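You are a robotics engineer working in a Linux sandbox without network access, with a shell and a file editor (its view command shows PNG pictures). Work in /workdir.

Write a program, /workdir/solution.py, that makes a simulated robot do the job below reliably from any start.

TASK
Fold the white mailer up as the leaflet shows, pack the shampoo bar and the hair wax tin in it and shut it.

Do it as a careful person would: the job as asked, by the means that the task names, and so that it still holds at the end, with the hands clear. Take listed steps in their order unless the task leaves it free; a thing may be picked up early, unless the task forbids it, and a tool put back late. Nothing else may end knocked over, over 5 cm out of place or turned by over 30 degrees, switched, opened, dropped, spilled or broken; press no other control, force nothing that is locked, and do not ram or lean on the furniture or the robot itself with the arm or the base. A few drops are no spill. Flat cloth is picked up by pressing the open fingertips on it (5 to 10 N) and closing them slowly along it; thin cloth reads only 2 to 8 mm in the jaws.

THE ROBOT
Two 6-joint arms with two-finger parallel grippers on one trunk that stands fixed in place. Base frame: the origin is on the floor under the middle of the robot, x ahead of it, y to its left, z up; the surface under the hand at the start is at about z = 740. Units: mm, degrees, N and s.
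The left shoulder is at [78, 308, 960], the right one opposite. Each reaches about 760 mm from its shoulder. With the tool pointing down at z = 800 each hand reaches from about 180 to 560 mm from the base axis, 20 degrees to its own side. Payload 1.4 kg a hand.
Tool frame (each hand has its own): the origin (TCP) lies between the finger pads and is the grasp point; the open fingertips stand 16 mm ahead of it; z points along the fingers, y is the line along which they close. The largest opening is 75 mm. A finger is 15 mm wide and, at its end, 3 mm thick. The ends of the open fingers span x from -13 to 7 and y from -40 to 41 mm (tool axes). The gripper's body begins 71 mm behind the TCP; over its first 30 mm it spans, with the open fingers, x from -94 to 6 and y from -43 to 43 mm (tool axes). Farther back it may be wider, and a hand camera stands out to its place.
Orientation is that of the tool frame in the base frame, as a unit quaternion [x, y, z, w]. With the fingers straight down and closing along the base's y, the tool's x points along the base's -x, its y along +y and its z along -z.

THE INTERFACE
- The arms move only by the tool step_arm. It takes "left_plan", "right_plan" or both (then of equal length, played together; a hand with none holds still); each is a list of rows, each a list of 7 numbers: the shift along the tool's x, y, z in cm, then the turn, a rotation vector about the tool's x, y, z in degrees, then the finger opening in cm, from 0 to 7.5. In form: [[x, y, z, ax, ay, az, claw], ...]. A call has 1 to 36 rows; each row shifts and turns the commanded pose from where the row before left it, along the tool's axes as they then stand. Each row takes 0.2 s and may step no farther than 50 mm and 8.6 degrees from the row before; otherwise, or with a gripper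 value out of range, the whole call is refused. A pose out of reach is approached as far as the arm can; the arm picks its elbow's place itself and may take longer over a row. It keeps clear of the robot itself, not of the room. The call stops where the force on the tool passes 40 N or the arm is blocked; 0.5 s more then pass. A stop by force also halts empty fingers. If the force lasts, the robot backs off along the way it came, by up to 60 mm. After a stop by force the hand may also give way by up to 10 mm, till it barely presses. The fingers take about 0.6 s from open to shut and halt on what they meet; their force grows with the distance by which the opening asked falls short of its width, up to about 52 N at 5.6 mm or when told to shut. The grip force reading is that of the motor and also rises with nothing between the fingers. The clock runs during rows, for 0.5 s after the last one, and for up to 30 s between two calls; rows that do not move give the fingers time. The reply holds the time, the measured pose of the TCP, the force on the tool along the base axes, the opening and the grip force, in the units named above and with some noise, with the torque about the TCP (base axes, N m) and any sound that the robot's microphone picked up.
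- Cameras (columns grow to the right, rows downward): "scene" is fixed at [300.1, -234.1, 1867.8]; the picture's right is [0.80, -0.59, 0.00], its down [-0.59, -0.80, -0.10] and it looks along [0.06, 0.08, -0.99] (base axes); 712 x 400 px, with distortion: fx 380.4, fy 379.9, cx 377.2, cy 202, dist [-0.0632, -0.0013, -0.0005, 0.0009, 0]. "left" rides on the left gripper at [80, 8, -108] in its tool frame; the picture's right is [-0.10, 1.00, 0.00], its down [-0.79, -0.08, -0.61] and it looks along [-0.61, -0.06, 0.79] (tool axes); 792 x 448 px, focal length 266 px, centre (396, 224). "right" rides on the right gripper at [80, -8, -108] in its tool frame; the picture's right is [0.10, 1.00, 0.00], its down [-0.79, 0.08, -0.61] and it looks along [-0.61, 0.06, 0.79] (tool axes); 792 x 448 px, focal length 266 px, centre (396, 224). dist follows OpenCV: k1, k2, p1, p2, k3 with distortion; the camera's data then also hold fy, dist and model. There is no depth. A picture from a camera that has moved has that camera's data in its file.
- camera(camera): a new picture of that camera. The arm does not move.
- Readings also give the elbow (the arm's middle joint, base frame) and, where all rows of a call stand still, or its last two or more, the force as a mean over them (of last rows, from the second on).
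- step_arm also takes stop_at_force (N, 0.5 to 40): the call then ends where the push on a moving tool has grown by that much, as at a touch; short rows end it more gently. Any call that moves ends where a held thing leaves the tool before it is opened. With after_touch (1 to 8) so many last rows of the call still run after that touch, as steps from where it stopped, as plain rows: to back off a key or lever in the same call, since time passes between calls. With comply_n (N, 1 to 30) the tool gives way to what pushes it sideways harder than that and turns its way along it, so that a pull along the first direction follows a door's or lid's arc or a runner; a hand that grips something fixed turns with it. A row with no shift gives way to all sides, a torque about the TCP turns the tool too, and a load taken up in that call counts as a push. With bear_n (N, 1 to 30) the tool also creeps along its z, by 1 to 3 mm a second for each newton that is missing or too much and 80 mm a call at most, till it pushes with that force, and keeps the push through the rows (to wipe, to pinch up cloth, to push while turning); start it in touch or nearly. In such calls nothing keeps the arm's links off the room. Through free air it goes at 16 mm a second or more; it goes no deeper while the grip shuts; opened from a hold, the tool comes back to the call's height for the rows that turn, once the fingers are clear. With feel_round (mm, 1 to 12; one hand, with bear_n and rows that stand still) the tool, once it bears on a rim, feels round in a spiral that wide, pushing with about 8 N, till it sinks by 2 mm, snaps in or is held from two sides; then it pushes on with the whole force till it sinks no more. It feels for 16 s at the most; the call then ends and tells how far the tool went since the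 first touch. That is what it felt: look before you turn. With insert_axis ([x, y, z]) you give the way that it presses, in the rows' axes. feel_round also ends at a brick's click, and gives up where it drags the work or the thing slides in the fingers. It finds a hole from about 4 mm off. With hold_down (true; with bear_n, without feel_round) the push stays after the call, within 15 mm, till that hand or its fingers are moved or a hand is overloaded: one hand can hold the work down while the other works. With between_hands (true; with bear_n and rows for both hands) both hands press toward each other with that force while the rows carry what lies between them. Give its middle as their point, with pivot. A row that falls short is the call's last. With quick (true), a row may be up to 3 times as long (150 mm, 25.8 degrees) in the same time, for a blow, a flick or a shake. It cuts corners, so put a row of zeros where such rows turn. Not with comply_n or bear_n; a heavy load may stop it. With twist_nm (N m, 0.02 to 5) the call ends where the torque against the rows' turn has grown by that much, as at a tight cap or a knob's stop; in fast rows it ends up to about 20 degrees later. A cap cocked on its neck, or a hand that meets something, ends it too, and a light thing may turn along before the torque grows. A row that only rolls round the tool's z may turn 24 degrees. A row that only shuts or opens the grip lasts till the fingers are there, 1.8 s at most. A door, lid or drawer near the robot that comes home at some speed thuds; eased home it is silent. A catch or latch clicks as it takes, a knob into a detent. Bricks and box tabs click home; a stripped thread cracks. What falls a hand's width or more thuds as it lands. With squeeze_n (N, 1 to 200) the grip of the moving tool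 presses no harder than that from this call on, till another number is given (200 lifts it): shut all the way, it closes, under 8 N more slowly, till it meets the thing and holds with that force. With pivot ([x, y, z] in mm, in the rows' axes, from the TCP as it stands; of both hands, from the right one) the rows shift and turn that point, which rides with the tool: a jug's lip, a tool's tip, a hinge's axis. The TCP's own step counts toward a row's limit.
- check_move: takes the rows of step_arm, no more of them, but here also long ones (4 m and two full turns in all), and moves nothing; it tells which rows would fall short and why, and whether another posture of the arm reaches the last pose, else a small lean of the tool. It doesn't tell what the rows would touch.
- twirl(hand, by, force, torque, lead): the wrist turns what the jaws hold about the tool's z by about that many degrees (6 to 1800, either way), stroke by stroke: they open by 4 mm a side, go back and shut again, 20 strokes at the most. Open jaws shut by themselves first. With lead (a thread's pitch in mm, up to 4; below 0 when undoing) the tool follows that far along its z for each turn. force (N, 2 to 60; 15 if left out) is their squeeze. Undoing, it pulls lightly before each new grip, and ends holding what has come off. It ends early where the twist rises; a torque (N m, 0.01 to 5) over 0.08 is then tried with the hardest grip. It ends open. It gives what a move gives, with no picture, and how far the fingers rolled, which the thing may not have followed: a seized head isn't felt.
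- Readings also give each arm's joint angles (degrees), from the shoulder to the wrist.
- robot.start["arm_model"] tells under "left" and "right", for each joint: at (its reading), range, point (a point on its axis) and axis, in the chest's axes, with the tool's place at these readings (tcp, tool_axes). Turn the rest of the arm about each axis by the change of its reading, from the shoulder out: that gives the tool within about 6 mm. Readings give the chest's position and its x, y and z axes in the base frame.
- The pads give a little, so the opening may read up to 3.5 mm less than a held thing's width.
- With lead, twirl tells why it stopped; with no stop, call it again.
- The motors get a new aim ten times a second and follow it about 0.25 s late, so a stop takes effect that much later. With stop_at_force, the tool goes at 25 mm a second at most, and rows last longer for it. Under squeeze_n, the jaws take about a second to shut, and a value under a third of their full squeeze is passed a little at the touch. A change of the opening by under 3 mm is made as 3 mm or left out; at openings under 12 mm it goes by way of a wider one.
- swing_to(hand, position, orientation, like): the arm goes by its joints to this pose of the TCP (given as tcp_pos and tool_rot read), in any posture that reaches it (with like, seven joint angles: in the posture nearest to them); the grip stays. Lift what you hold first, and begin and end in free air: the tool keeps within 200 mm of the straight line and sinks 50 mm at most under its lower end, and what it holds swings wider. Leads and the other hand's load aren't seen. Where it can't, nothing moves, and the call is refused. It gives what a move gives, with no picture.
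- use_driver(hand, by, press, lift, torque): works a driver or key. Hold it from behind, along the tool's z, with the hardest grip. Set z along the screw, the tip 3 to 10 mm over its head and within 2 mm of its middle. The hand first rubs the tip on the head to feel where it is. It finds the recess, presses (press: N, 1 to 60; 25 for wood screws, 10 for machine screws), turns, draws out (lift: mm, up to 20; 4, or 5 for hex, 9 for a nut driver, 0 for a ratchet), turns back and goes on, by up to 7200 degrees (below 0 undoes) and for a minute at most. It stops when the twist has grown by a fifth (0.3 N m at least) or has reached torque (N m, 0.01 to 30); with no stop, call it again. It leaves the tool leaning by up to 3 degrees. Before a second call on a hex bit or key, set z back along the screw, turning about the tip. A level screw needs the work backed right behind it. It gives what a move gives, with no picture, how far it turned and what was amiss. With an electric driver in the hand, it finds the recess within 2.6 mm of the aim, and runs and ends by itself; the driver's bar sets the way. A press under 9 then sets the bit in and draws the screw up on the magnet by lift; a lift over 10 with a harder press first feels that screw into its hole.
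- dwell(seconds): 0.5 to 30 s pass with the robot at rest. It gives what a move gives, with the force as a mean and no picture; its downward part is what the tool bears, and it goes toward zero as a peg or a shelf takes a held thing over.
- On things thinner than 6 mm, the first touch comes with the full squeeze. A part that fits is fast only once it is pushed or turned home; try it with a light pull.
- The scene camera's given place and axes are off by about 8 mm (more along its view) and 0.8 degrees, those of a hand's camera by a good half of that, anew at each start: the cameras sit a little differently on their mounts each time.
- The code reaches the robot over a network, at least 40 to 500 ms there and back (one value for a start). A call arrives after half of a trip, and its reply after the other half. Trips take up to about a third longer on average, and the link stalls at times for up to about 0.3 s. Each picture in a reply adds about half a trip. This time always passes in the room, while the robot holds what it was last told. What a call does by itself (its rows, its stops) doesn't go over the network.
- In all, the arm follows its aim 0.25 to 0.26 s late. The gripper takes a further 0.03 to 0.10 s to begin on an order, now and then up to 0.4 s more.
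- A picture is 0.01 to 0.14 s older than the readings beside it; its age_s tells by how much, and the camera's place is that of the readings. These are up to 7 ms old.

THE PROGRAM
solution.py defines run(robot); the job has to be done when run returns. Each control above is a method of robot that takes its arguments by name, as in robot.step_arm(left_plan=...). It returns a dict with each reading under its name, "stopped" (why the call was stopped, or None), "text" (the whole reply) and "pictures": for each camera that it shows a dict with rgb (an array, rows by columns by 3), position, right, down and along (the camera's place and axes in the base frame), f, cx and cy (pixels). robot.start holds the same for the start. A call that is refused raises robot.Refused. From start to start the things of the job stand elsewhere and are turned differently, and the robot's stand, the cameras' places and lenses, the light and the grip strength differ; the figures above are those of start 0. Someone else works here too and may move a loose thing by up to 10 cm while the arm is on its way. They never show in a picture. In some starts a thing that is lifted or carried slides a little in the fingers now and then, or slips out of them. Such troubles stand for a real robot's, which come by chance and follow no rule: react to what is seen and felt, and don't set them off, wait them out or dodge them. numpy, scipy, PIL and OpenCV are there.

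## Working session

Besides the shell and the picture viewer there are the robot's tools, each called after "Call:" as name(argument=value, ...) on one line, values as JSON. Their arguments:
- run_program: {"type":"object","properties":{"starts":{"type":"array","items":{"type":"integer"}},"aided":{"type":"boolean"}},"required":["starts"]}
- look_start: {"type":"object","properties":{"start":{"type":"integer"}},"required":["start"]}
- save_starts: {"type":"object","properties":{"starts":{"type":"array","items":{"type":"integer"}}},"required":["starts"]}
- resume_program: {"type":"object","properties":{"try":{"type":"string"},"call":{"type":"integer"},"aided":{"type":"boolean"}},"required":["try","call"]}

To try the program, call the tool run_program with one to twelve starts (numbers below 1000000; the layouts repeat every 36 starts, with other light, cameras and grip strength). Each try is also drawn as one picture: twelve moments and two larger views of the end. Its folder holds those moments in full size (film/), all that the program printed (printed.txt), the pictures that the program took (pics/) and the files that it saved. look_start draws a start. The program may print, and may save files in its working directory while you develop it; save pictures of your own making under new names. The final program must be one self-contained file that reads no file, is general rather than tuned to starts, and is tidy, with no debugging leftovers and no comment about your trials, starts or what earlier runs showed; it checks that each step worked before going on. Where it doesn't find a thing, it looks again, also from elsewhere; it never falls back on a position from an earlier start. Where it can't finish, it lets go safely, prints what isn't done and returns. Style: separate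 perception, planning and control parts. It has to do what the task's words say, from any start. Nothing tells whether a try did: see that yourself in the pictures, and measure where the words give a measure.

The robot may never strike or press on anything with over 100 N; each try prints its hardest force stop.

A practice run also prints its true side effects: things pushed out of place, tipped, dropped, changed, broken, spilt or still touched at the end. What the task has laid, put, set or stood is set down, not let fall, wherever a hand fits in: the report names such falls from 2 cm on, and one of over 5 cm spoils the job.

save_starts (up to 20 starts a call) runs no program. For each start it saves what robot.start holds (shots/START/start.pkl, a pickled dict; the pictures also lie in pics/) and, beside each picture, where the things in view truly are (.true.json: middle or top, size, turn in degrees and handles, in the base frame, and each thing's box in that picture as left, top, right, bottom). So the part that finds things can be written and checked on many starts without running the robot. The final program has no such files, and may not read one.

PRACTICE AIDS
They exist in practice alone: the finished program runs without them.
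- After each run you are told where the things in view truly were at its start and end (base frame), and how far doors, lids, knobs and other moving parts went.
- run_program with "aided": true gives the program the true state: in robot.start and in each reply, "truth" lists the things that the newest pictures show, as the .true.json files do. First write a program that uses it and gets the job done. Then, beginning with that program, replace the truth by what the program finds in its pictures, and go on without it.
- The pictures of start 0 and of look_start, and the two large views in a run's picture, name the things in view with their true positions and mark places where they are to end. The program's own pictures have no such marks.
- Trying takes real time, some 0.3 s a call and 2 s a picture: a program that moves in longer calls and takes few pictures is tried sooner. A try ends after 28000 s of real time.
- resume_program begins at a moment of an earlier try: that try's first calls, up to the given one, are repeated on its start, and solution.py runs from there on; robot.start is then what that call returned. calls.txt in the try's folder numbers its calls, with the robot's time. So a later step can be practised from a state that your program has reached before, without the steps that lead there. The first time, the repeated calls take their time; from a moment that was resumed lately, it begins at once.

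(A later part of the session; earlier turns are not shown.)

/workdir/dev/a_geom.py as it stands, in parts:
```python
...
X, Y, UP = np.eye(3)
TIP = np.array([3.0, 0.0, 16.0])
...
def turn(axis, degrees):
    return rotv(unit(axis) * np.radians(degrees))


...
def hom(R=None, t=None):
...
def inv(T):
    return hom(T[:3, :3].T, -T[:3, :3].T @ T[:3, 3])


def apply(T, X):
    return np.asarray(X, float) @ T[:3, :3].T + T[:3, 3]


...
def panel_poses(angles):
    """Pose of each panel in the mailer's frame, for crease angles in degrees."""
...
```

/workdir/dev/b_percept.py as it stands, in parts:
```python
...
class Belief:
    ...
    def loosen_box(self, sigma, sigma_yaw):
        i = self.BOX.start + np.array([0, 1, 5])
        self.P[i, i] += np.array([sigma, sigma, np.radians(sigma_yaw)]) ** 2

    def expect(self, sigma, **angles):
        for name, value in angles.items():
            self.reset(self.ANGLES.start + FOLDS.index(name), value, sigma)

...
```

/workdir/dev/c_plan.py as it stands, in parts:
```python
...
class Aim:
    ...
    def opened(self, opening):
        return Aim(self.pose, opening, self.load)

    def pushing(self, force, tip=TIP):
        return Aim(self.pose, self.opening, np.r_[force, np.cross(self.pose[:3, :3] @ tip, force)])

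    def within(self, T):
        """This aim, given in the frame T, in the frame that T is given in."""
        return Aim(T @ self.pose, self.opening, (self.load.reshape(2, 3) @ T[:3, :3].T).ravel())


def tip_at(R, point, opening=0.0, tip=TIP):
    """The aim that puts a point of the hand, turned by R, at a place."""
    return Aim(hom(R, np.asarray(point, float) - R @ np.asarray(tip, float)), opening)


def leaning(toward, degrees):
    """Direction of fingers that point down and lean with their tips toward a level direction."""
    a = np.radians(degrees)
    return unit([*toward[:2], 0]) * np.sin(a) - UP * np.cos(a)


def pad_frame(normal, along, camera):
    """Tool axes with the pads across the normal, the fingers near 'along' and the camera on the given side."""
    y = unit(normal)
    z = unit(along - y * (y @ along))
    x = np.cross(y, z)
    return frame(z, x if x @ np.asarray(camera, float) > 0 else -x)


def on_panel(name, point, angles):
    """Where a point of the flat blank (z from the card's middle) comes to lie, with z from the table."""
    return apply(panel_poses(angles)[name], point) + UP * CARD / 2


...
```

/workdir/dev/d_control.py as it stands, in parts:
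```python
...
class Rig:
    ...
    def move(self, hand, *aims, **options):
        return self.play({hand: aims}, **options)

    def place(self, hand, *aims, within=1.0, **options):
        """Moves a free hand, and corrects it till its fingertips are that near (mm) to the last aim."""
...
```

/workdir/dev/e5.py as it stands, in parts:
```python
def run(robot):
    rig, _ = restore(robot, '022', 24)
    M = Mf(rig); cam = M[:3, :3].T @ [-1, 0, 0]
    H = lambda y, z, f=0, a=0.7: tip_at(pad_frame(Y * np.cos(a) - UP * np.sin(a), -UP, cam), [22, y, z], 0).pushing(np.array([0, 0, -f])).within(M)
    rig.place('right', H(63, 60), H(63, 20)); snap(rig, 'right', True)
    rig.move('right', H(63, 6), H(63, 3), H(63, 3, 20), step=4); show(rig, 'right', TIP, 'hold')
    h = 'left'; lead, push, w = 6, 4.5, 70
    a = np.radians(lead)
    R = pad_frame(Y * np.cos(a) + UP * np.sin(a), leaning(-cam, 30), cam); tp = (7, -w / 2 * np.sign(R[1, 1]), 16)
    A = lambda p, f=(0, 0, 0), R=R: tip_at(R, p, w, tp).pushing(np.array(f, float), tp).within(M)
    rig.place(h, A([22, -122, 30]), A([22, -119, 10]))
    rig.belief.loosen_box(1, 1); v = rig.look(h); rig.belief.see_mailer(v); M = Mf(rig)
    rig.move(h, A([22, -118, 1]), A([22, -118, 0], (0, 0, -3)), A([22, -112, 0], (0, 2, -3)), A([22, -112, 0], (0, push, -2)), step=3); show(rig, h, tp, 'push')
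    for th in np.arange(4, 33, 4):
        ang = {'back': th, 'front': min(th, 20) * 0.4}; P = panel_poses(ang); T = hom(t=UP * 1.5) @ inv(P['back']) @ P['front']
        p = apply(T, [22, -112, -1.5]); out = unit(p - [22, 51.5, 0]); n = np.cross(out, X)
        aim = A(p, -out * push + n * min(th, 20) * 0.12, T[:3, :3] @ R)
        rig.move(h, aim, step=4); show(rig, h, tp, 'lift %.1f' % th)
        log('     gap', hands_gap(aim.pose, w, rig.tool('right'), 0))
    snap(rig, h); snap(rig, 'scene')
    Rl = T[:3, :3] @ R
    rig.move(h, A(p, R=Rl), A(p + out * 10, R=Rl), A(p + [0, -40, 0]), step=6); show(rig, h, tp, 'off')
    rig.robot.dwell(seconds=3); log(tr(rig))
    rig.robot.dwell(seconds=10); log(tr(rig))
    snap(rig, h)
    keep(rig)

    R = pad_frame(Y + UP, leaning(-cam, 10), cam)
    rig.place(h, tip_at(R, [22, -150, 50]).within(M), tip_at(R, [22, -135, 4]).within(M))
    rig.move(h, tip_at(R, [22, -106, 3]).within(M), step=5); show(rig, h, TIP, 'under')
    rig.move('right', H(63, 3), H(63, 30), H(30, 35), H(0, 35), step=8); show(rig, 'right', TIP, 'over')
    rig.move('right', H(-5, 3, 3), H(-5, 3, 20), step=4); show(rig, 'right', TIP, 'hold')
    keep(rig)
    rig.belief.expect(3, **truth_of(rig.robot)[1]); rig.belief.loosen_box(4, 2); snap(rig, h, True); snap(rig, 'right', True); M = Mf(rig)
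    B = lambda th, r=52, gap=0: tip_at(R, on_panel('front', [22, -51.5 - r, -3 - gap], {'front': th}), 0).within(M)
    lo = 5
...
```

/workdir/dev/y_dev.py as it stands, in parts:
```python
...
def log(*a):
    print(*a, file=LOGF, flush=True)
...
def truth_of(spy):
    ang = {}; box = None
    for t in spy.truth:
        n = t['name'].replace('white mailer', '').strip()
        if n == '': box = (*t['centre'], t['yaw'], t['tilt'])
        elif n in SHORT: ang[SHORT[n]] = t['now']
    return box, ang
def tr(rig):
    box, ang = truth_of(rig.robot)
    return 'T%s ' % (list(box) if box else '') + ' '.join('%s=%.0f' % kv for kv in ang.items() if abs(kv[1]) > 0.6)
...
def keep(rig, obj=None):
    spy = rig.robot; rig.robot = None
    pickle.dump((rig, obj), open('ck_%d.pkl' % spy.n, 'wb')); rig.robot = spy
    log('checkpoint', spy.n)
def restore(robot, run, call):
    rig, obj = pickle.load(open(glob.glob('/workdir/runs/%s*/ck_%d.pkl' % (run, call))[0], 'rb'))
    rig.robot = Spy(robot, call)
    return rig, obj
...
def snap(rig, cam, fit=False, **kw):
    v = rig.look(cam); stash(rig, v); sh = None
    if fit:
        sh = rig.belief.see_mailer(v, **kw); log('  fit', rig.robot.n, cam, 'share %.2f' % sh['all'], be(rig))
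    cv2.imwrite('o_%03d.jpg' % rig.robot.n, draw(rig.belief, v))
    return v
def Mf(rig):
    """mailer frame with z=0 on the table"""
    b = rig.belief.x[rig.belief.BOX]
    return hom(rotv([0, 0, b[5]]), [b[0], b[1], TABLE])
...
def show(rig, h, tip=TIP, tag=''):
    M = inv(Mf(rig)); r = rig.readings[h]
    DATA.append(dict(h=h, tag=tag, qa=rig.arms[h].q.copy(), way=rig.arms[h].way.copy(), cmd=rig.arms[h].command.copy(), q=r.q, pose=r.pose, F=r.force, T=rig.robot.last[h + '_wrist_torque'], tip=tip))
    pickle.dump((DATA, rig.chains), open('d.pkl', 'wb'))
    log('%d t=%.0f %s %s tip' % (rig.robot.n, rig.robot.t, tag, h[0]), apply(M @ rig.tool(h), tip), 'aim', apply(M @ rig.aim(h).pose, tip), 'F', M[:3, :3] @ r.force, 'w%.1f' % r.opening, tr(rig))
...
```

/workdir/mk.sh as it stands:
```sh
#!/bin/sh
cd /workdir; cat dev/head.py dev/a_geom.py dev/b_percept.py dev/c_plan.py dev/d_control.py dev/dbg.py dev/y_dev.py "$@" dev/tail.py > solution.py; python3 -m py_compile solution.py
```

```bash
cd /workdir; python3 - <<'E'
s=open('/workdir/dev/e5.py').read()
s=s.replace("leaning(-cam, 30), cam); tp = (7, -w","-UP, cam); tp = (3, -w").replace("T[:3, :3] @ R","turn(X, -th * 0.4) @ R").replace("leaning(-cam, 10)","-UP").replace("np.arange(4, 33, 4)","np.arange(4, 37, 4)").replace("[22,","[0,").replace("[0, -122, 30]","[-18, -122, 30]").replace("[0, -11","[-18, -11").replace("[0, 51.5, 0]","[-18, 51.5, 0]").replace("cam), [0, y, z]","cam), [-18, y, z]").replace("[0, -150","[-18, -150").replace("[0, -135","[-18, -135").replace("[0, -106","[-18, -106").replace("[0, -51.5 - r","[-18, -51.5 - r")
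s=s.replace("    keep(rig)\n\n    R =","    keep(rig)\n    if truth_of(rig.robot)[1]['back'] < 3: return\n    R =")
open('/workdir/dev/e5.py','w').write(s)
E
cat dev/e5.py; ./mk.sh dev/e5.py
```

```text
def run(robot):
    rig, _ = restore(robot, '022', 24)
    M = Mf(rig); cam = M[:3, :3].T @ [-1, 0, 0]
    H = lambda y, z, f=0, a=0.7: tip_at(pad_frame(Y * np.cos(a) - UP * np.sin(a), -UP, cam), [-18, y, z], 0).pushing(np.array([0, 0, -f])).within(M)
    rig.place('right', H(63, 60), H(63, 20)); snap(rig, 'right', True)
    rig.move('right', H(63, 6), H(63, 3), H(63, 3, 20), step=4); show(rig, 'right', TIP, 'hold')
    h = 'left'; lead, push, w = 6, 4.5, 70
    a = np.radians(lead)
    R = pad_frame(Y * np.cos(a) + UP * np.sin(a), -UP, cam); tp = (3, -w / 2 * np.sign(R[1, 1]), 16)
    A = lambda p, f=(0, 0, 0), R=R: tip_at(R, p, w, tp).pushing(np.array(f, float), tp).within(M)
    rig.place(h, A([-18, -122, 30]), A([-18, -119, 10]))
    rig.belief.loosen_box(1, 1); v = rig.look(h); rig.belief.see_mailer(v); M = Mf(rig)
    rig.move(h, A([-18, -118, 1]), A([-18, -118, 0], (0, 0, -3)), A([-18, -112, 0], (0, 2, -3)), A([-18, -112, 0], (0, push, -2)), step=3); show(rig, h, tp, 'push')
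    for th in np.arange(4, 37, 4):
        ang = {'back': th, 'front': min(th, 20) * 0.4}; P = panel_poses(ang); T = hom(t=UP * 1.5) @ inv(P['back']) @ P['front']
        p = apply(T, [-18, -112, -1.5]); out = unit(p - [-18, 51.5, 0]); n = np.cross(out, X)
        aim = A(p, -out * push + n * min(th, 20) * 0.12, turn(X, -th * 0.4) @ R)
        rig.move(h, aim, step=4); show(rig, h, tp, 'lift %.1f' % th)
        log('     gap', hands_gap(aim.pose, w, rig.tool('right'), 0))
    snap(rig, h); snap(rig, 'scene')
    Rl = turn(X, -th * 0.4) @ R
    rig.move(h, A(p, R=Rl), A(p + out * 10, R=Rl), A(p + [0, -40, 0]), step=6); show(rig, h, tp, 'off')
    rig.robot.dwell(seconds=3); log(tr(rig))
    rig.robot.dwell(seconds=10); log(tr(rig))
    snap(rig, h)
    keep(rig)
    if truth_of(rig.robot)[1]['back'] < 3: return
    R = pad_frame(Y + UP, -UP, cam)
    rig.place(h, tip_at(R, [-18, -150, 50]).within(M), tip_at(R, [-18, -135, 4]).within(M))
    rig.move(h, tip_at(R, [-18, -106, 3]).within(M), step=5); show(rig, h, TIP, 'under')
    rig.move('right', H(63, 3), H(63, 30), H(30, 35), H(0, 35), step=8); show(rig, 'right', TIP, 'over')
    rig.move('right', H(-5, 3, 3), H(-5, 3, 20), step=4); show(rig, 'right', TIP, 'hold')
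    keep(rig)
    rig.belief.expect(3, **truth_of(rig.robot)[1]); rig.belief.loosen_box(4, 2); snap(rig, h, True); snap(rig, 'right', True); M = Mf(rig)
    B = lambda th, r=52, gap=0: tip_at(R, on_panel('front', [-18, -51.5 - r, -3 - gap], {'front': th}), 0).within(M)
    lo = 5
    for top in (30, 50, 70, 90, 110, 125, 140):
        rig.move(h, *[B(t) for t in np.arange(lo, top + 1, 5)], step=6); show(rig, h, TIP, 'push %d' % top)
        if top == 125: snap(rig, h); snap(rig, 'right')
        lo = max(5, top - 45)
        rig.move(h, *[B(t) for t in np.arange(top, lo - 1, -5)], step=6); show(rig, h, TIP, 'back')
        rig.robot.dwell(seconds=8); log('   ', tr(rig))
        if top == 110: keep(rig)
    rig.robot.dwell(seconds=30); log('   ', tr(rig))
    keep(rig)
```

Call:
resume_program(try="022_start26", call=24, aided=true)

```text
start 26: the program ran to its end; ended at 89 s after 26 calls; force stops 0; side effects: order box back is still touched; picture: runs/027_start26/film.png
truly, at the start (base frame, mm): white mailer middle [343.0, -45.0, 741.0], turned -167.0 degrees; shampoo bar middle [443.0, 338.0, 750.0], turned 104.0 degrees; white mailer inside top [344.0, -49.0, 743.0], turned -167.0 degrees; hair wax tin middle [366.0, -389.0, 749.0], turned 51.0 degrees; white mailer front wall middle [325.0, 35.0, 741.0], turned to 0.0 degrees (shut 90.0, open 0.0); white mailer left front ear middle [425.0, 56.0, 741.0], turned to -0.0 degrees (shut 90.0, open 0.0); white mailer right front ear middle [225.0, 12.0, 741.0], turned to -0.0 degrees (shut 90.0, open 0.0); white mailer lid middle [378.0, -203.0, 741.0], turned to -0.0 degrees (shut 90.0, open 0.0); white mailer right lid wing middle [286.0, -224.0, 741.0], turned to 0.0 degrees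 (shut 90.0, open 0.0); white mailer tuck flap middle [395.0, -278.0, 741.0], turned to -0.0 degrees (shut 90.0, open 0.0); white mailer back wall middle [361.0, -125.0, 741.0], turned to -0.0 degrees (shut 90.0, open 0.0); white mailer right back ear middle [260.0, -146.0, 741.0], turned to 0.0 degrees (shut 90.0, open 0.0); white mailer left outer wall middle [454.0, -20.0, 741.0], turned to -0.0 degrees (shut 90.0, open 0.0); white mailer right outer wall middle [232.0, -69.0, 741.0], turned to -0.0 degrees (shut 90.0, open 0.0); white mailer left lid wing middle [470.0, -183.0, 741.0], turned to 0.0 degrees (shut 90.0, open 0.0); white mailer left wall top middle [487.0, -13.0, 741.0], turned to -0.0 degrees (shut 90.0, open 0.0)
truly, at the end (base frame, mm): white mailer middle [343.0, -45.0, 743.0], turned -168.0 degrees; shampoo bar middle [443.0, 338.0, 750.0], turned 104.0 degrees; white mailer inside top [344.0, -49.0, 745.0], turned -168.0 degrees; hair wax tin middle [366.0, -389.0, 749.0], turned 51.0 degrees; white mailer back wall middle [361.0, -125.0, 741.0], turned to 2.2 degrees (shut 90.0, open 0.0); white mailer left back ear middle [460.0, -101.0, 742.0], turned to 0.1 degrees (shut 90.0, open 0.0); white mailer lid middle [378.0, -204.0, 742.0], turned to 0.1 degrees (shut 90.0, open 0.0); white mailer left lid wing middle [470.0, -183.0, 742.0], turned to 0.0 degrees (shut 90.0, open 0.0); white mailer front wall middle [325.0, 35.0, 747.0], turned to 0.1 degrees (shut 90.0, open 0.0); white mailer left outer wall middle [454.0, -20.0, 744.0], turned to 0.3 degrees (shut 90.0, open 0.0); white mailer right back ear middle [260.0, -146.0, 742.0], turned to 0.0 degrees (shut 90.0, open 0.0); white mailer left front ear middle [426.0, 56.0, 747.0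], turned to -0.0 degrees (shut 90.0, open 0.0); white mailer right lid wing middle [286.0, -224.0, 742.0], turned to 0.0 degrees (shut 90.0, open 0.0); white mailer left wall top middle [487.0, -13.0, 744.0], turned to -0.0 degrees (shut 90.0, open 0.0); white mailer right outer wall middle [232.0, -70.0, 744.0], turned to 0.3 degrees (shut 90.0, open 0.0); white mailer tuck flap middle [395.0, -278.0, 742.0], turned to -0.0 degrees (shut 90.0, open 0.0)
truly, parts that move: white mailer front wall turns from 90 (shut) to 0 (open) degrees: 0 at the start, 0 to 6.5 on the way, 0.1 at the end; white mailer left front ear turns from 90 (shut) to 0 (open) degrees: -0 at the start, -0 to -0 on the way, -0 at the end; white mailer right front ear turns from 90 (shut) to 0 (open) degrees: -0 at the start, -0 to -0 on the way, -0 at the end; white mailer lid turns from 90 (shut) to 0 (open) degrees: -0 at the start, -0 to 0.1 on the way, 0.1 at the end; white mailer right lid wing turns from 90 (shut) to 0 (open) degrees: 0 at the start, 0 to 0 on the way, 0 at the end; white mailer tuck flap turns from 90 (shut) to 0 (open) degrees: -0 at the start, -0 to -0 on the way, -0 at the end; white mailer back wall turns from 90 (shut) to 0 (open) degrees: -0 at the start, -0 to 20.2 on the way, 2.2 at the end; white mailer right back ear turns from 90 (shut) to 0 (open) degrees: 0 at the start, 0 to 0 on the way, 0 at the end
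```

```bash
cd /workdir; cat runs/027*/log.txt | cut -c1-190 | grep -v gap
```

```text
  fit 29 right share 0.96 B[342.9 -44.7 741.5 yaw -167.3 tilt 0.0] 
30 t=47 hold r tip [-15.7  65.3  -1.9] aim [-17.8  63.1   3. ] F [ 1.6 -0.2 18.9] w0.0 T[343.0, -45.0, 742.0, -167.0, 0] 
35 t=57 push l tip [ -18.  -110.2    0.8] aim [ -18. -112.    0.] F [-4.2 -0.6  1.9] w69.5 T[343.0, -45.0, 742.0, -168.0, 0] 
36 t=58 lift 4.0 l tip [ -18.3 -109.8   13.7] aim [ -18.  -111.6   13.1] F [ 0.7 -5.  -1.4] w69.2 T[343.0, -45.0, 745.0, -168.0, 4] back=4 front=1 outerL=1 outerR=1
37 t=60 lift 8.0 l tip [ -18.4 -108.5   25.5] aim [ -18.  -110.1   26.1] F [ 0.8 -4.7 -2.7] w69.2 T[343.0, -45.0, 748.0, -168.0, 8] back=8 front=3 outerL=1 outerR=1
38 t=61 lift 12.0 l tip [ -18.3 -105.8   40.1] aim [ -18.  -107.6   39. ] F [ 3.2 -7.2 -0.3] w69.5 T[343.0, -46.0, 752.0, -167.0, 12] back=12 front=5 outerL=2 outerR=2
39 t=63 lift 16.0 l tip [ -18.2 -102.3   51.3] aim [ -18.  -104.    51.6] F [ 1.7 -6.9 -0.9] w69.5 T[343.0, -47.0, 755.0, -167.0, 16] back=16 front=6 outerL=2 outerR=2
40 t=64 lift 20.0 l tip [-18.5 -97.6  63.9] aim [-18.  -99.4  63.8] F [  5.2 -11.3   0.8] w69.5 T[344.0, -48.0, 759.0, -167.0, 20] back=20 front=6 outerL=3 outerR=3
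41 t=66 lift 24.0 l tip [-21.1 -76.1  74.1] aim [-18.  -94.7  74.2] F [ 2.6 -4.6 -0.6] w69.2 T[343.0, -45.0, 743.0, -168.0, 2] back=2
42 t=67 lift 28.0 l tip [-22.7 -56.1  83.6] aim [-18.  -89.3  84.2] F [ 6.7 -9.5 -1.1] w69.2 T[343.0, -45.0, 743.0, -168.0, 2] back=2
43 t=68 lift 32.0 l tip [-22.4 -51.5  91.6] aim [-18.  -83.2  93.8] F [ 2.5 -4.  -0.6] w69.2 T[343.0, -45.0, 743.0, -168.0, 2] back=2
44 t=70 lift 36.0 l tip [-20.7 -45.5  98.1] aim [-18.  -76.4 103. ] F [ 5.2 -7.4 -1.8] w69.2 T[343.0, -45.0, 743.0, -168.0, 2] back=2
47 t=74 off l tip [ -18.2 -115.9  102.9] aim [ -18.  -116.4  103. ] F [-3.1  5.4  0.8] w69.2 T[343.0, -45.0, 743.0, -168.0, 2] back=2
T[343.0, -45.0, 743.0, -168.0, 2] back=2
T[343.0, -45.0, 743.0, -168.0, 2] back=2
checkpoint 50
```

```bash
cd /workdir; cat > dev/e5.py <<'E'
def run(robot):
    rig, _ = restore(robot, '027', 50)
    M = Mf(rig); cam = M[:3, :3].T @ [-1, 0, 0]; h = 'left'; x0 = -18
    H = lambda y, z, f=0, a=0.7: tip_at(pad_frame(Y * np.cos(a) - UP * np.sin(a), -UP, cam), [x0, y, z], 0).pushing(np.array([0, 0, -f])).within(M)
    a = np.radians(50); R = pad_frame(Y * np.cos(a) + UP * np.sin(a), -UP, cam); w = 10; tp = (3, -w / 2 * np.sign(R[1, 1]), 16)
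    A = lambda p, f=(0, 0, 0): tip_at(R, p, w, tp).pushing(np.array(f, float), tp).within(M)
    rig.place(h, A([x0, -150, 60]), A([x0, -125, 8]))
    rig.move(h, A([x0, -120, 1.5]), A([x0, -106, 1.5]), step=4); show(rig, h, tp, 'under')
    def P(th, r=-106):
        ang = {'back': th, 'front': min(th, 16) * 0.4}; P = panel_poses(ang); T = hom(t=UP * 1.5) @ inv(P['back']) @ P['front']
        return A(apply(T, [x0, r, -4]))
    lo = 5
    for top in (30, 40):
        rig.move(h, *[P(t) for t in np.arange(lo, top + 1, 5)], step=6); show(rig, h, tp, 'lift %d' % top)
        rig.move(h, *[P(t) for t in np.arange(top, 1, -5)], A([x0, -106, 2]), step=6); show(rig, h, tp, 'down')
        rig.robot.dwell(seconds=8); log('   ', tr(rig))
    R = pad_frame(Y + UP, -UP, cam)
    rig.move(h, tip_at(R, [x0, -104, 3]).within(M), step=5); show(rig, h, TIP, 'under')
    rig.move('right', H(63, 3), H(63, 30), H(30, 35), H(0, 35), step=8); show(rig, 'right', TIP, 'over')
    rig.move('right', H(-5, 3, 3), H(-5, 3, 20), step=4); show(rig, 'right', TIP, 'hold')
    keep(rig)
    rig.belief.expect(3, **truth_of(rig.robot)[1]); rig.belief.loosen_box(4, 2); snap(rig, h, True); snap(rig, 'right', True); M = Mf(rig)
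    B = lambda th, r=52, gap=0: tip_at(R, on_panel('front', [x0, -51.5 - r, -3 - gap], {'front': th}), 0).within(M)
    lo = 5
    for top in (30, 50, 70, 90, 110, 125, 140):
        rig.move(h, *[B(t) for t in np.arange(lo, top + 1, 5)], step=6); show(rig, h, TIP, 'push %d' % top)
        if top == 125: snap(rig, h); snap(rig, 'right')
        lo = max(5, top - 45)
        rig.move(h, *[B(t) for t in np.arange(top, lo - 1, -5)], step=6); show(rig, h, TIP, 'back')
        rig.robot.dwell(seconds=8); log('   ', tr(rig))
        if top == 110: keep(rig)
    rig.robot.dwell(seconds=30); log('   ', tr(rig))
    keep(rig)
E
./mk.sh dev/e5.py
```

```text
(no output)
```

Call:
resume_program(try="027_start26", call=50, aided=true)

```text
start 26: the program ran to its end; ended at 283 s after 40 calls; force stops 1, the hardest at 40 N; side effects: order box is still touched; order box front is still touched; picture: runs/028_start26/film.png
truly, at the start (base frame, mm): white mailer middle [343.0, -45.0, 741.0], turned -167.0 degrees; shampoo bar middle [443.0, 338.0, 750.0], turned 104.0 degrees; white mailer inside top [344.0, -49.0, 743.0], turned -167.0 degrees; hair wax tin middle [366.0, -389.0, 749.0], turned 51.0 degrees; white mailer front wall middle [325.0, 35.0, 741.0], turned to 0.0 degrees (shut 90.0, open 0.0); white mailer left front ear middle [425.0, 56.0, 741.0], turned to -0.0 degrees (shut 90.0, open 0.0); white mailer right front ear middle [225.0, 12.0, 741.0], turned to -0.0 degrees (shut 90.0, open 0.0); white mailer lid middle [378.0, -203.0, 741.0], turned to -0.0 degrees (shut 90.0, open 0.0); white mailer right lid wing middle [286.0, -224.0, 741.0], turned to 0.0 degrees (shut 90.0, open 0.0); white mailer tuck flap middle [395.0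, -278.0, 741.0], turned to -0.0 degrees (shut 90.0, open 0.0); white mailer back wall middle [361.0, -125.0, 741.0], turned to -0.0 degrees (shut 90.0, open 0.0); white mailer right back ear middle [260.0, -146.0, 741.0], turned to 0.0 degrees (shut 90.0, open 0.0); white mailer left outer wall middle [454.0, -20.0, 741.0], turned to -0.0 degrees (shut 90.0, open 0.0); white mailer right outer wall middle [232.0, -69.0, 741.0], turned to -0.0 degrees (shut 90.0, open 0.0); white mailer left lid wing middle [470.0, -183.0, 741.0], turned to 0.0 degrees (shut 90.0, open 0.0); white mailer left wall top middle [487.0, -13.0, 741.0], turned to -0.0 degrees (shut 90.0, open 0.0)
truly, at the end (base frame, mm): white mailer middle [352.0, -85.0, 748.0], turned -165.0 degrees; shampoo bar middle [443.0, 338.0, 750.0], turned 104.0 degrees; white mailer inside top [353.0, -89.0, 749.0], turned -165.0 degrees; hair wax tin middle [366.0, -389.0, 749.0], turned 51.0 degrees; white mailer front wall middle [332.0, -15.0, 774.0], turned to 39.2 degrees (shut 90.0, open 0.0); white mailer left front ear middle [431.0, 11.0, 775.0], turned to -0.0 degrees (shut 90.0, open 0.0); white mailer left outer wall middle [462.0, -55.0, 750.0], turned to 0.3 degrees (shut 90.0, open 0.0); white mailer back wall middle [373.0, -164.0, 745.0], turned to 8.2 degrees (shut 90.0, open 0.0); white mailer right front ear middle [233.0, -43.0, 772.0], turned to -0.0 degrees (shut 90.0, open 0.0); white mailer right outer wall middle [242.0, -115.0, 747.0], turned to 1.2 degrees (shut 90.0, open 0.0); white mailer left wall top middle [494.0, -46.0, 751.0], turned to -0.0 degrees (shut 90.0, open 0.0); white mailer left back ear middle [472.0, -136.0, 747.0], turned to 0.1 degrees (shut 90.0, open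 0.0); white mailer right back ear middle [274.0, -190.0, 743.0], turned to 0.7 degrees (shut 90.0, open 0.0); white mailer left inner wall middle [526.0, -38.0, 752.0], turned to -0.0 degrees (shut 90.0, open 0.0); white mailer right wall top middle [209.0, -124.0, 747.0], turned to -0.2 degrees (shut 90.0, open 0.0); white mailer lid middle [395.0, -242.0, 748.0], turned to -0.2 degrees (shut 90.0, open 0.0)
truly, parts that move: white mailer front wall turns from 90 (shut) to 0 (open) degrees: 0 at the start, -0.2 to 52.5 on the way, 39.2 at the end; white mailer left front ear turns from 90 (shut) to 0 (open) degrees: -0 at the start, -0 to -0 on the way, -0 at the end; white mailer right front ear turns from 90 (shut) to 0 (open) degrees: -0 at the start, -0 to -0 on the way, -0 at the end; white mailer lid turns from 90 (shut) to 0 (open) degrees: -0 at the start, -0.2 to 0.2 on the way, -0.2 at the end; white mailer right lid wing turns from 90 (shut) to 0 (open) degrees: 0 at the start, 0 to 0 on the way, 0 at the end; white mailer tuck flap turns from 90 (shut) to 0 (open) degrees: -0 at the start, -0 to -0 on the way, -0 at the end; white mailer back wall turns from 90 (shut) to 0 (open) degrees: -0 at the start, -0 to 33.9 on the way, 8.2 at the end; white mailer right back ear turns from 90 (shut) to 0 (open) degrees: 0 at the start, 0 to 0.7 on the way, 0.7 at the end
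```

```bash
cd /workdir; cat runs/028*/log.txt | cut -c1-190 | sed 's/ F \[.*\] w/ w/'
```

```text
55 t=97 under l tip [ -18.5 -105.9    1.8] aim [ -18.  -106.     1.5] w9.9 T[343.0, -45.0, 744.0, -168.0, 2] back=2
56 t=101 lift 30 l tip [-17.6 -88.8  75.2] aim [-18.  -83.9  82.1] w9.9 T[344.0, -50.0, 764.0, -167.0, 26] back=26 front=6 outerL=3 outerR=3
57 t=106 down l tip [ -16.9 -106.     1.9] aim [ -18. -106.    2.] w9.9 T[343.0, -45.0, 744.0, -167.0, 3] back=3 outerL=1 outerR=1
    T[343.0, -45.0, 744.0, -167.0, 3] back=3 outerL=1 outerR=1
59 t=120 lift 40 l tip [-15.8 -74.8  94.9] aim [-18.  -67.9 104.4] w9.9 T[345.0, -54.0, 771.0, -167.0, 34] back=34 front=7 outerL=4
60 t=125 down l tip [ -17.2 -105.3    3. ] aim [ -18. -106.    2.] w9.9 T[343.0, -45.0, 744.0, -167.0, 3] back=3 outerL=1 outerR=1
    T[343.0, -45.0, 744.0, -167.0, 3] back=3 outerL=1 outerR=1
62 t=135 under l tip [ -16.4 -101.    11.6] aim [ -18. -104.    3.] w6.8 T[343.0, -45.0, 742.0, -168.0, 0] front=14 outerR=1
63 t=141 over r tip [-19.4   0.   35.7] aim [-18.  -0.  35.] w0.0 T[343.0, -45.0, 742.0, -168.0, 0] front=14 back=5 outerR=1
64 t=146 hold r tip [-11.5   1.1  -1. ] aim [-18.  -5.   3.] w0.0 T[343.0, -46.0, 741.0, -168.0, 0] front=15 back=5 outerR=1 topR=-1
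checkpoint 64
  fit 65 left share 0.96 B[340.9 -46.9 741.5 yaw -167.4 tilt 0.1] front=15 back=5 outerR=1 topR=-1
  fit 66 right share 0.92 B[342.7 -46.2 741.5 yaw -167.2 tilt 0.1] front=13 back=3 lid=2 outerR=1 topR=-1 outerL=-1 topL=1 innerL=1 backearL=-1 frontearL=-2
67 t=150 push 30 l tip [-18.2 -91.6  32.3] aim [-18.  -98.   24.9] w2.7 T[343.0, -46.0, 741.0, -168.0, 0] front=39 back=5 outerR=1 topR=-1
68 t=152 back l tip [-18.5 -94.3  28.6] aim [ -18.  -103.6    3. ] w2.7 T[343.0, -46.0, 741.0, -168.0, 0] front=35 back=5 outerR=1 topR=-1
    T[343.0, -46.0, 741.0, -168.0, 0] front=35 back=5 outerR=1 topR=-1
70 t=163 push 50 l tip [-17.5 -88.2  36.3] aim [-18.  -87.2  39.4] w2.3 T[343.0, -46.0, 741.0, -168.0, 0] front=44 back=5 outerR=1 topR=-1
71 t=166 back l tip [-18.5 -93.7  28.5] aim [ -18.  -103.6    3. ] w2.3 T[343.0, -46.0, 741.0, -168.0, 0] front=35 back=5 outerR=1 topR=-1
    T[343.0, -47.0, 741.0, -168.0, 0] front=35 back=5 outerR=1 topR=-1
73 t=178 push 70 l tip [-17.2 -84.9  38.9] aim [-18.  -72.1  49.3] w2.3 T[343.0, -47.0, 741.0, -168.0, 0] front=47 back=5 outerR=1 topR=-1
74 t=181 back l tip [-19.4 -91.9  33.3] aim [-18.  -99.9  20.8] w2.3 T[343.0, -46.0, 741.0, -168.0, 0] front=40 back=5 outerR=1 topR=-1
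    T[343.0, -46.0, 741.0, -168.0, 0] front=40 back=5 outerR=1 topR=-1
76 t=193 push 90 l tip [-16.5 -80.7  40.6] aim [-18.  -54.5  53.5] w2.3 T[343.0, -48.0, 741.0, -168.0, 0] front=50 back=5 outerR=1 topR=-1
77 t=196 back l tip [-18.8 -87.7  36.2] aim [-18.  -90.4  36.1] w2.3 T[343.0, -48.0, 741.0, -168.0, 0] front=44 back=5 outerR=1 topR=-1
    T[343.0, -48.0, 741.0, -168.0, 0] front=44 back=5 outerR=1 topR=-1
79 t=209 push 110 l tip [-15.2 -72.2  42.4] aim [-18.  -36.5  51.4] w2.3 T[346.0, -54.0, 741.0, -166.0, 0] front=52 back=5 outerR=1 topR=-1
80 t=211 back l tip [-17.5 -80.   38.6] aim [-18.  -76.2  47.4] w2.3 T[345.0, -54.0, 741.0, -166.0, 0] front=47 back=5 outerR=1 topR=-1
    T[345.0, -53.0, 741.0, -166.0, 0] front=47 back=5 outerR=1 topR=-1
checkpoint 81
  !! STOP 82 stopped in row 13 (left hand): the force on the tool passed its limit at 40 N (the readings are from after the stop); the commanded pose is now the measured one []
82 t=224 push 125 l tip [-14.1 -68.2  42.3] aim [-14.1 -68.2  42.3] w2.3 T[348.0, -61.0, 742.0, -165.0, 1] front=50 back=6 outerR=1 topR=-1
85 t=228 back l tip [-12.3 -62.9  48.5] aim [-18.  -63.5  52.2] w2.3 T[348.0, -72.0, 747.0, -164.0, 5] front=40 back=8
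    T[348.0, -71.0, 747.0, -164.0, 6] front=40 back=8
87 t=241 push 140 l tip [-15.  -24.2  38.1] aim [-18.  -13.6  37.2] w2.3 T[360.0, -106.0, 741.0, -164.0, 0] front=46 back=8
88 t=243 back l tip [-12.8 -48.2  48.8] aim [-18.  -50.   53.6] w2.3 T[351.0, -87.0, 748.0, -165.0, 5] front=40 back=8 outerR=1 backearR=1
    T[351.0, -86.0, 748.0, -165.0, 5] front=40 back=8 outerR=1 backearR=1
    T[352.0, -85.0, 748.0, -165.0, 6] front=39 back=8 outerR=1 backearR=1
checkpoint 90
```

```bash
cd /workdir; cat > dev/e5.py <<'E'
def run(robot):
    rig, _ = restore(robot, '027', 50)
    M = Mf(rig); cam = M[:3, :3].T @ [-1, 0, 0]; h = 'left'; x0 = -18
    H = lambda y, z, f=0, a=0.7: tip_at(pad_frame(Y * np.cos(a) - UP * np.sin(a), -UP, cam), [x0, y, z], 0).pushing(np.array([0, 0, -f])).within(M)
    a = np.radians(48); R = pad_frame(Y * np.cos(a) + UP * np.sin(a), -UP, cam); w = 36; tp = (3, -w / 2 * np.sign(R[1, 1]), 16)
    A = lambda p, f=(0, 0, 0): tip_at(R, p, w, tp).pushing(np.array(f, float), tp).within(M)
    rig.place(h, A([x0, -150, 60]), A([x0, -125, 8]))
    rig.move(h, A([x0, -120, 1.5]), A([x0, -105, 1.5]), step=4); show(rig, h, tp, 'under')
    rig.move('right', H(63, 3), H(63, 30), H(30, 35), H(0, 35), step=8); show(rig, 'right', TIP, 'over')
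    rig.move('right', H(0, 3, 3), H(0, 3, 20), step=4); show(rig, 'right', TIP, 'hold')
    keep(rig)
    B = lambda th, r=52: A(on_panel('front', [x0, -51.5 - r, -2], {'front': th}))
    lo = 5
    for top in (30, 50, 75, 95, 115, 130, 145):
        rig.move(h, *[B(t) for t in np.arange(lo, top + 1, 5)], step=6); show(rig, h, TIP, 'push %d' % top)
        if top == 115: snap(rig, h); snap(rig, 'right')
        lo = max(5, top - 50)
        rig.move(h, *[B(t) for t in np.arange(top, lo - 1, -5)], step=6); show(rig, h, TIP, 'back')
        rig.robot.dwell(seconds=8); log('   ', tr(rig))
        if top == 75:
            rig.move(h, A([x0, -135, 25]), A([x0, -135, 25]).opened(0)); w = 0; tp = TIP; keep(rig)
        if top == 115: keep(rig)
    rig.robot.dwell(seconds=30); log('   ', tr(rig))
    keep(rig)
E
./mk.sh dev/e5.py
```

```text
(no output)
```

Call:
resume_program(try="027_start26", call=50, aided=true)

```text
start 26: the program ran to its end; ended at 245 s after 31 calls; force stops 0; side effects: order box is still touched; picture: runs/029_start26/film.png
truly, at the start (base frame, mm): white mailer middle [343.0, -45.0, 741.0], turned -167.0 degrees; shampoo bar middle [443.0, 338.0, 750.0], turned 104.0 degrees; white mailer inside top [344.0, -49.0, 743.0], turned -167.0 degrees; hair wax tin middle [366.0, -389.0, 749.0], turned 51.0 degrees; white mailer front wall middle [325.0, 35.0, 741.0], turned to 0.0 degrees (shut 90.0, open 0.0); white mailer left front ear middle [425.0, 56.0, 741.0], turned to -0.0 degrees (shut 90.0, open 0.0); white mailer right front ear middle [225.0, 12.0, 741.0], turned to -0.0 degrees (shut 90.0, open 0.0); white mailer lid middle [378.0, -203.0, 741.0], turned to -0.0 degrees (shut 90.0, open 0.0); white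 mailer right lid wing middle [286.0, -224.0, 741.0], turned to 0.0 degrees (shut 90.0, open 0.0); white mailer tuck flap middle [395.0, -278.0, 741.0], turned to -0.0 degrees (shut 90.0, open 0.0); white mailer back wall middle [361.0, -125.0, 741.0], turned to -0.0 degrees (shut 90.0, open 0.0); white mailer right back ear middle [260.0, -146.0, 741.0], turned to 0.0 degrees (shut 90.0, open 0.0); white mailer left outer wall middle [454.0, -20.0, 741.0], turned to -0.0 degrees (shut 90.0, open 0.0); white mailer right outer wall middle [232.0, -69.0, 741.0], turned to -0.0 degrees (shut 90.0, open 0.0); white mailer left lid wing middle [470.0, -183.0, 741.0], turned to 0.0 degrees (shut 90.0, open 0.0); white mailer left wall top middle [487.0, -13.0, 741.0], turned to -0.0 degrees (shut 90.0, open 0.0)
truly, at the end (base frame, mm): white mailer middle [343.0, -45.0, 741.0], turned -167.0 degrees; shampoo bar middle [443.0, 338.0, 750.0], turned 104.0 degrees; white mailer inside top [343.0, -49.0, 743.0], turned -167.0 degrees; hair wax tin middle [366.0, -389.0, 749.0], turned 51.0 degrees; white mailer front wall middle [325.0, 33.0, 752.0], turned to 20.7 degrees (shut 90.0, open 0.0); white mailer back wall middle [360.0, -125.0, 743.0], turned to 2.8 degrees (shut 90.0, open 0.0); white mailer left front ear middle [426.0, 54.0, 752.0], turned to -0.0 degrees (shut 90.0, open 0.0); white mailer left outer wall middle [454.0, -20.0, 742.0], turned to 0.4 degrees (shut 90.0, open 0.0); white mailer left back ear middle [460.0, -101.0, 743.0], turned to 0.1 degrees (shut 90.0, open 0.0); white mailer left wall top middle [487.0, -13.0, 742.0], turned to -0.0 degrees (shut 90.0, open 0.0); white mailer right outer wall middle [231.0, -69.0, 742.0], turned to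 0.3 degrees (shut 90.0, open 0.0); white mailer right front ear middle [225.0, 10.0, 752.0], turned to -0.0 degrees (shut 90.0, open 0.0); white mailer right back ear middle [260.0, -146.0, 743.0], turned to 0.0 degrees (shut 90.0, open 0.0); white mailer lid middle [378.0, -203.0, 747.0], turned to 0.1 degrees (shut 90.0, open 0.0); white mailer left inner wall middle [519.0, -6.0, 742.0], turned to -0.0 degrees (shut 90.0, open 0.0); white mailer left lid wing middle [470.0, -183.0, 747.0], turned to 0.0 degrees (shut 90.0, open 0.0)
truly, parts that move: white mailer front wall turns from 90 (shut) to 0 (open) degrees: 0 at the start, 0 to 46.8 on the way, 20.7 at the end; white mailer left front ear turns from 90 (shut) to 0 (open) degrees: -0 at the start, -0 to -0 on the way, -0 at the end; white mailer right front ear turns from 90 (shut) to 0 (open) degrees: -0 at the start, -0 to -0 on the way, -0 at the end; white mailer lid turns from 90 (shut) to 0 (open) degrees: -0 at the start, -0 to 0.1 on the way, 0.1 at the end; white mailer right lid wing turns from 90 (shut) to 0 (open) degrees: 0 at the start, 0 to 0 on the way, 0 at the end; white mailer tuck flap turns from 90 (shut) to 0 (open) degrees: -0 at the start, -0 to -0 on the way, -0 at the end; white mailer back wall turns from 90 (shut) to 0 (open) degrees: -0 at the start, -0 to 2.8 on the way, 2.8 at the end; white mailer right back ear turns from 90 (shut) to 0 (open) degrees: 0 at the start, 0 to 0 on the way, 0 at the end
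```

```bash
cd /workdir; cat runs/029*/log.txt | cut -c1-190
```

```text
54 t=96 under l tip [ -17.3 -105.9    1.9] aim [ -18.  -105.     1.5] F [ 0.  -2.3  2.3] w35.7 T[343.0, -45.0, 744.0, -168.0, 2] back=2
55 t=102 over r tip [-19.1  -0.4  35.3] aim [-18.  -0.  35.] F [5.9 1.  0.3] w0.0 T[343.0, -45.0, 744.0, -168.0, 3] back=3
56 t=107 hold r tip [-13.    3.1  -1.4] aim [-18.  -0.   3.] F [-1.4 -0.2 18.6] w0.0 T[343.0, -45.0, 741.0, -167.0, 0] front=7 back=3
checkpoint 56
57 t=109 push 30 l tip [-16.7 -95.1  27. ] aim [-18.  -85.5  39.1] F [-1.2  0.3 -5.9] w36.1 T[343.0, -45.0, 741.0, -167.0, 0] front=14 back=3
58 t=111 back l tip [-16.2 -97.5  15.1] aim [-18.  -91.4  17.4] F [ 1.8 -2.9  4. ] w36.1 T[343.0, -45.0, 741.0, -167.0, 0] front=3 back=3
    T[343.0, -45.0, 741.0, -168.0, 0] front=3 back=3
60 t=122 push 50 l tip [-16.3 -91.5  35.4] aim [-18.  -74.4  53.4] F [-0.8 -5.7 -4.3] w36.5 T[343.0, -45.0, 741.0, -168.0, 0] front=23 back=3
61 t=125 back l tip [-16.5 -93.9  15.7] aim [-18.  -91.4  17.4] F [ 1.3 -1.3  1.9] w35.7 T[343.0, -45.0, 741.0, -167.0, 0] front=8 back=3
    T[343.0, -45.0, 741.0, -167.0, 0] front=8 back=3
63 t=138 push 75 l tip [-13.8 -70.4  48. ] aim [-18.  -54.8  64.6] F [ 0.8 -5.6 -0.5] w36.5 T[343.0, -45.0, 741.0, -167.0, 0] front=47 back=3
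64 t=140 back l tip [-15.1 -89.3  32.1] aim [-18.  -87.4  35. ] F [0.4 0.2 1.4] w36.1 T[343.0, -45.0, 741.0, -167.0, 0] front=24 back=3
    T[343.0, -45.0, 741.0, -167.0, 0] front=24 back=3
checkpoint 66
67 t=155 push 95 l tip [-16.7 -48.5  53.3] aim [-18.  -49.   53.5] F [ 0.2 -0.9  2.5] w0.0 T[343.0, -45.0, 741.0, -167.0, 0] front=21 back=3
68 t=158 back l tip [-17.9 -89.   35.9] aim [-18.  -89.7  36.9] F [0.2 0.6 1.4] w0.0 T[343.0, -45.0, 741.0, -167.0, 0] front=21 back=3
    T[343.0, -45.0, 741.0, -167.0, 0] front=21 back=3
70 t=171 push 115 l tip [-17.7 -30.6  49.4] aim [-18.  -31.3  49.5] F [ 0.1 -2.2 -1.9] w0.0 T[343.0, -45.0, 741.0, -167.0, 0] front=21 back=3
73 t=175 back l tip [-17.9 -75.4  48. ] aim [-18.  -75.3  47.8] F [-0.3 -0.6  1.7] w0.0 T[343.0, -45.0, 741.0, -167.0, 0] front=21 back=3
    T[343.0, -45.0, 741.0, -167.0, 0] front=21 back=3
checkpoint 74
75 t=187 push 130 l tip [-17.7 -19.7  41.8] aim [-18.  -19.6  42.6] F [ 1.1 -1.9  1.4] w0.0 T[343.0, -45.0, 741.0, -167.0, 0] front=21 back=3
76 t=190 back l tip [-18.  -61.9  53.1] aim [-18.  -62.5  52.4] F [-0.7  0.9 -0.4] w0.0 T[343.0, -45.0, 741.0, -167.0, 0] front=21 back=3
    T[343.0, -45.0, 741.0, -167.0, 0] front=21 back=3
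78 t=202 push 145 l tip [-17.7 -10.   32.1] aim [-18.  -10.1  33. ] F [ 2.1 -1.7  0.9] w0.0 T[343.0, -45.0, 741.0, -167.0, 0] front=21 back=3
79 t=205 back l tip [-20.4 -48.6  53.4] aim [-18.  -49.   53.5] F [-1.7  2.3 -2.4] w0.0 T[343.0, -45.0, 741.0, -167.0, 0] front=21 back=3
    T[343.0, -45.0, 741.0, -167.0, 0] front=21 back=3
    T[343.0, -45.0, 741.0, -167.0, 0] front=21 back=3
checkpoint 81
```

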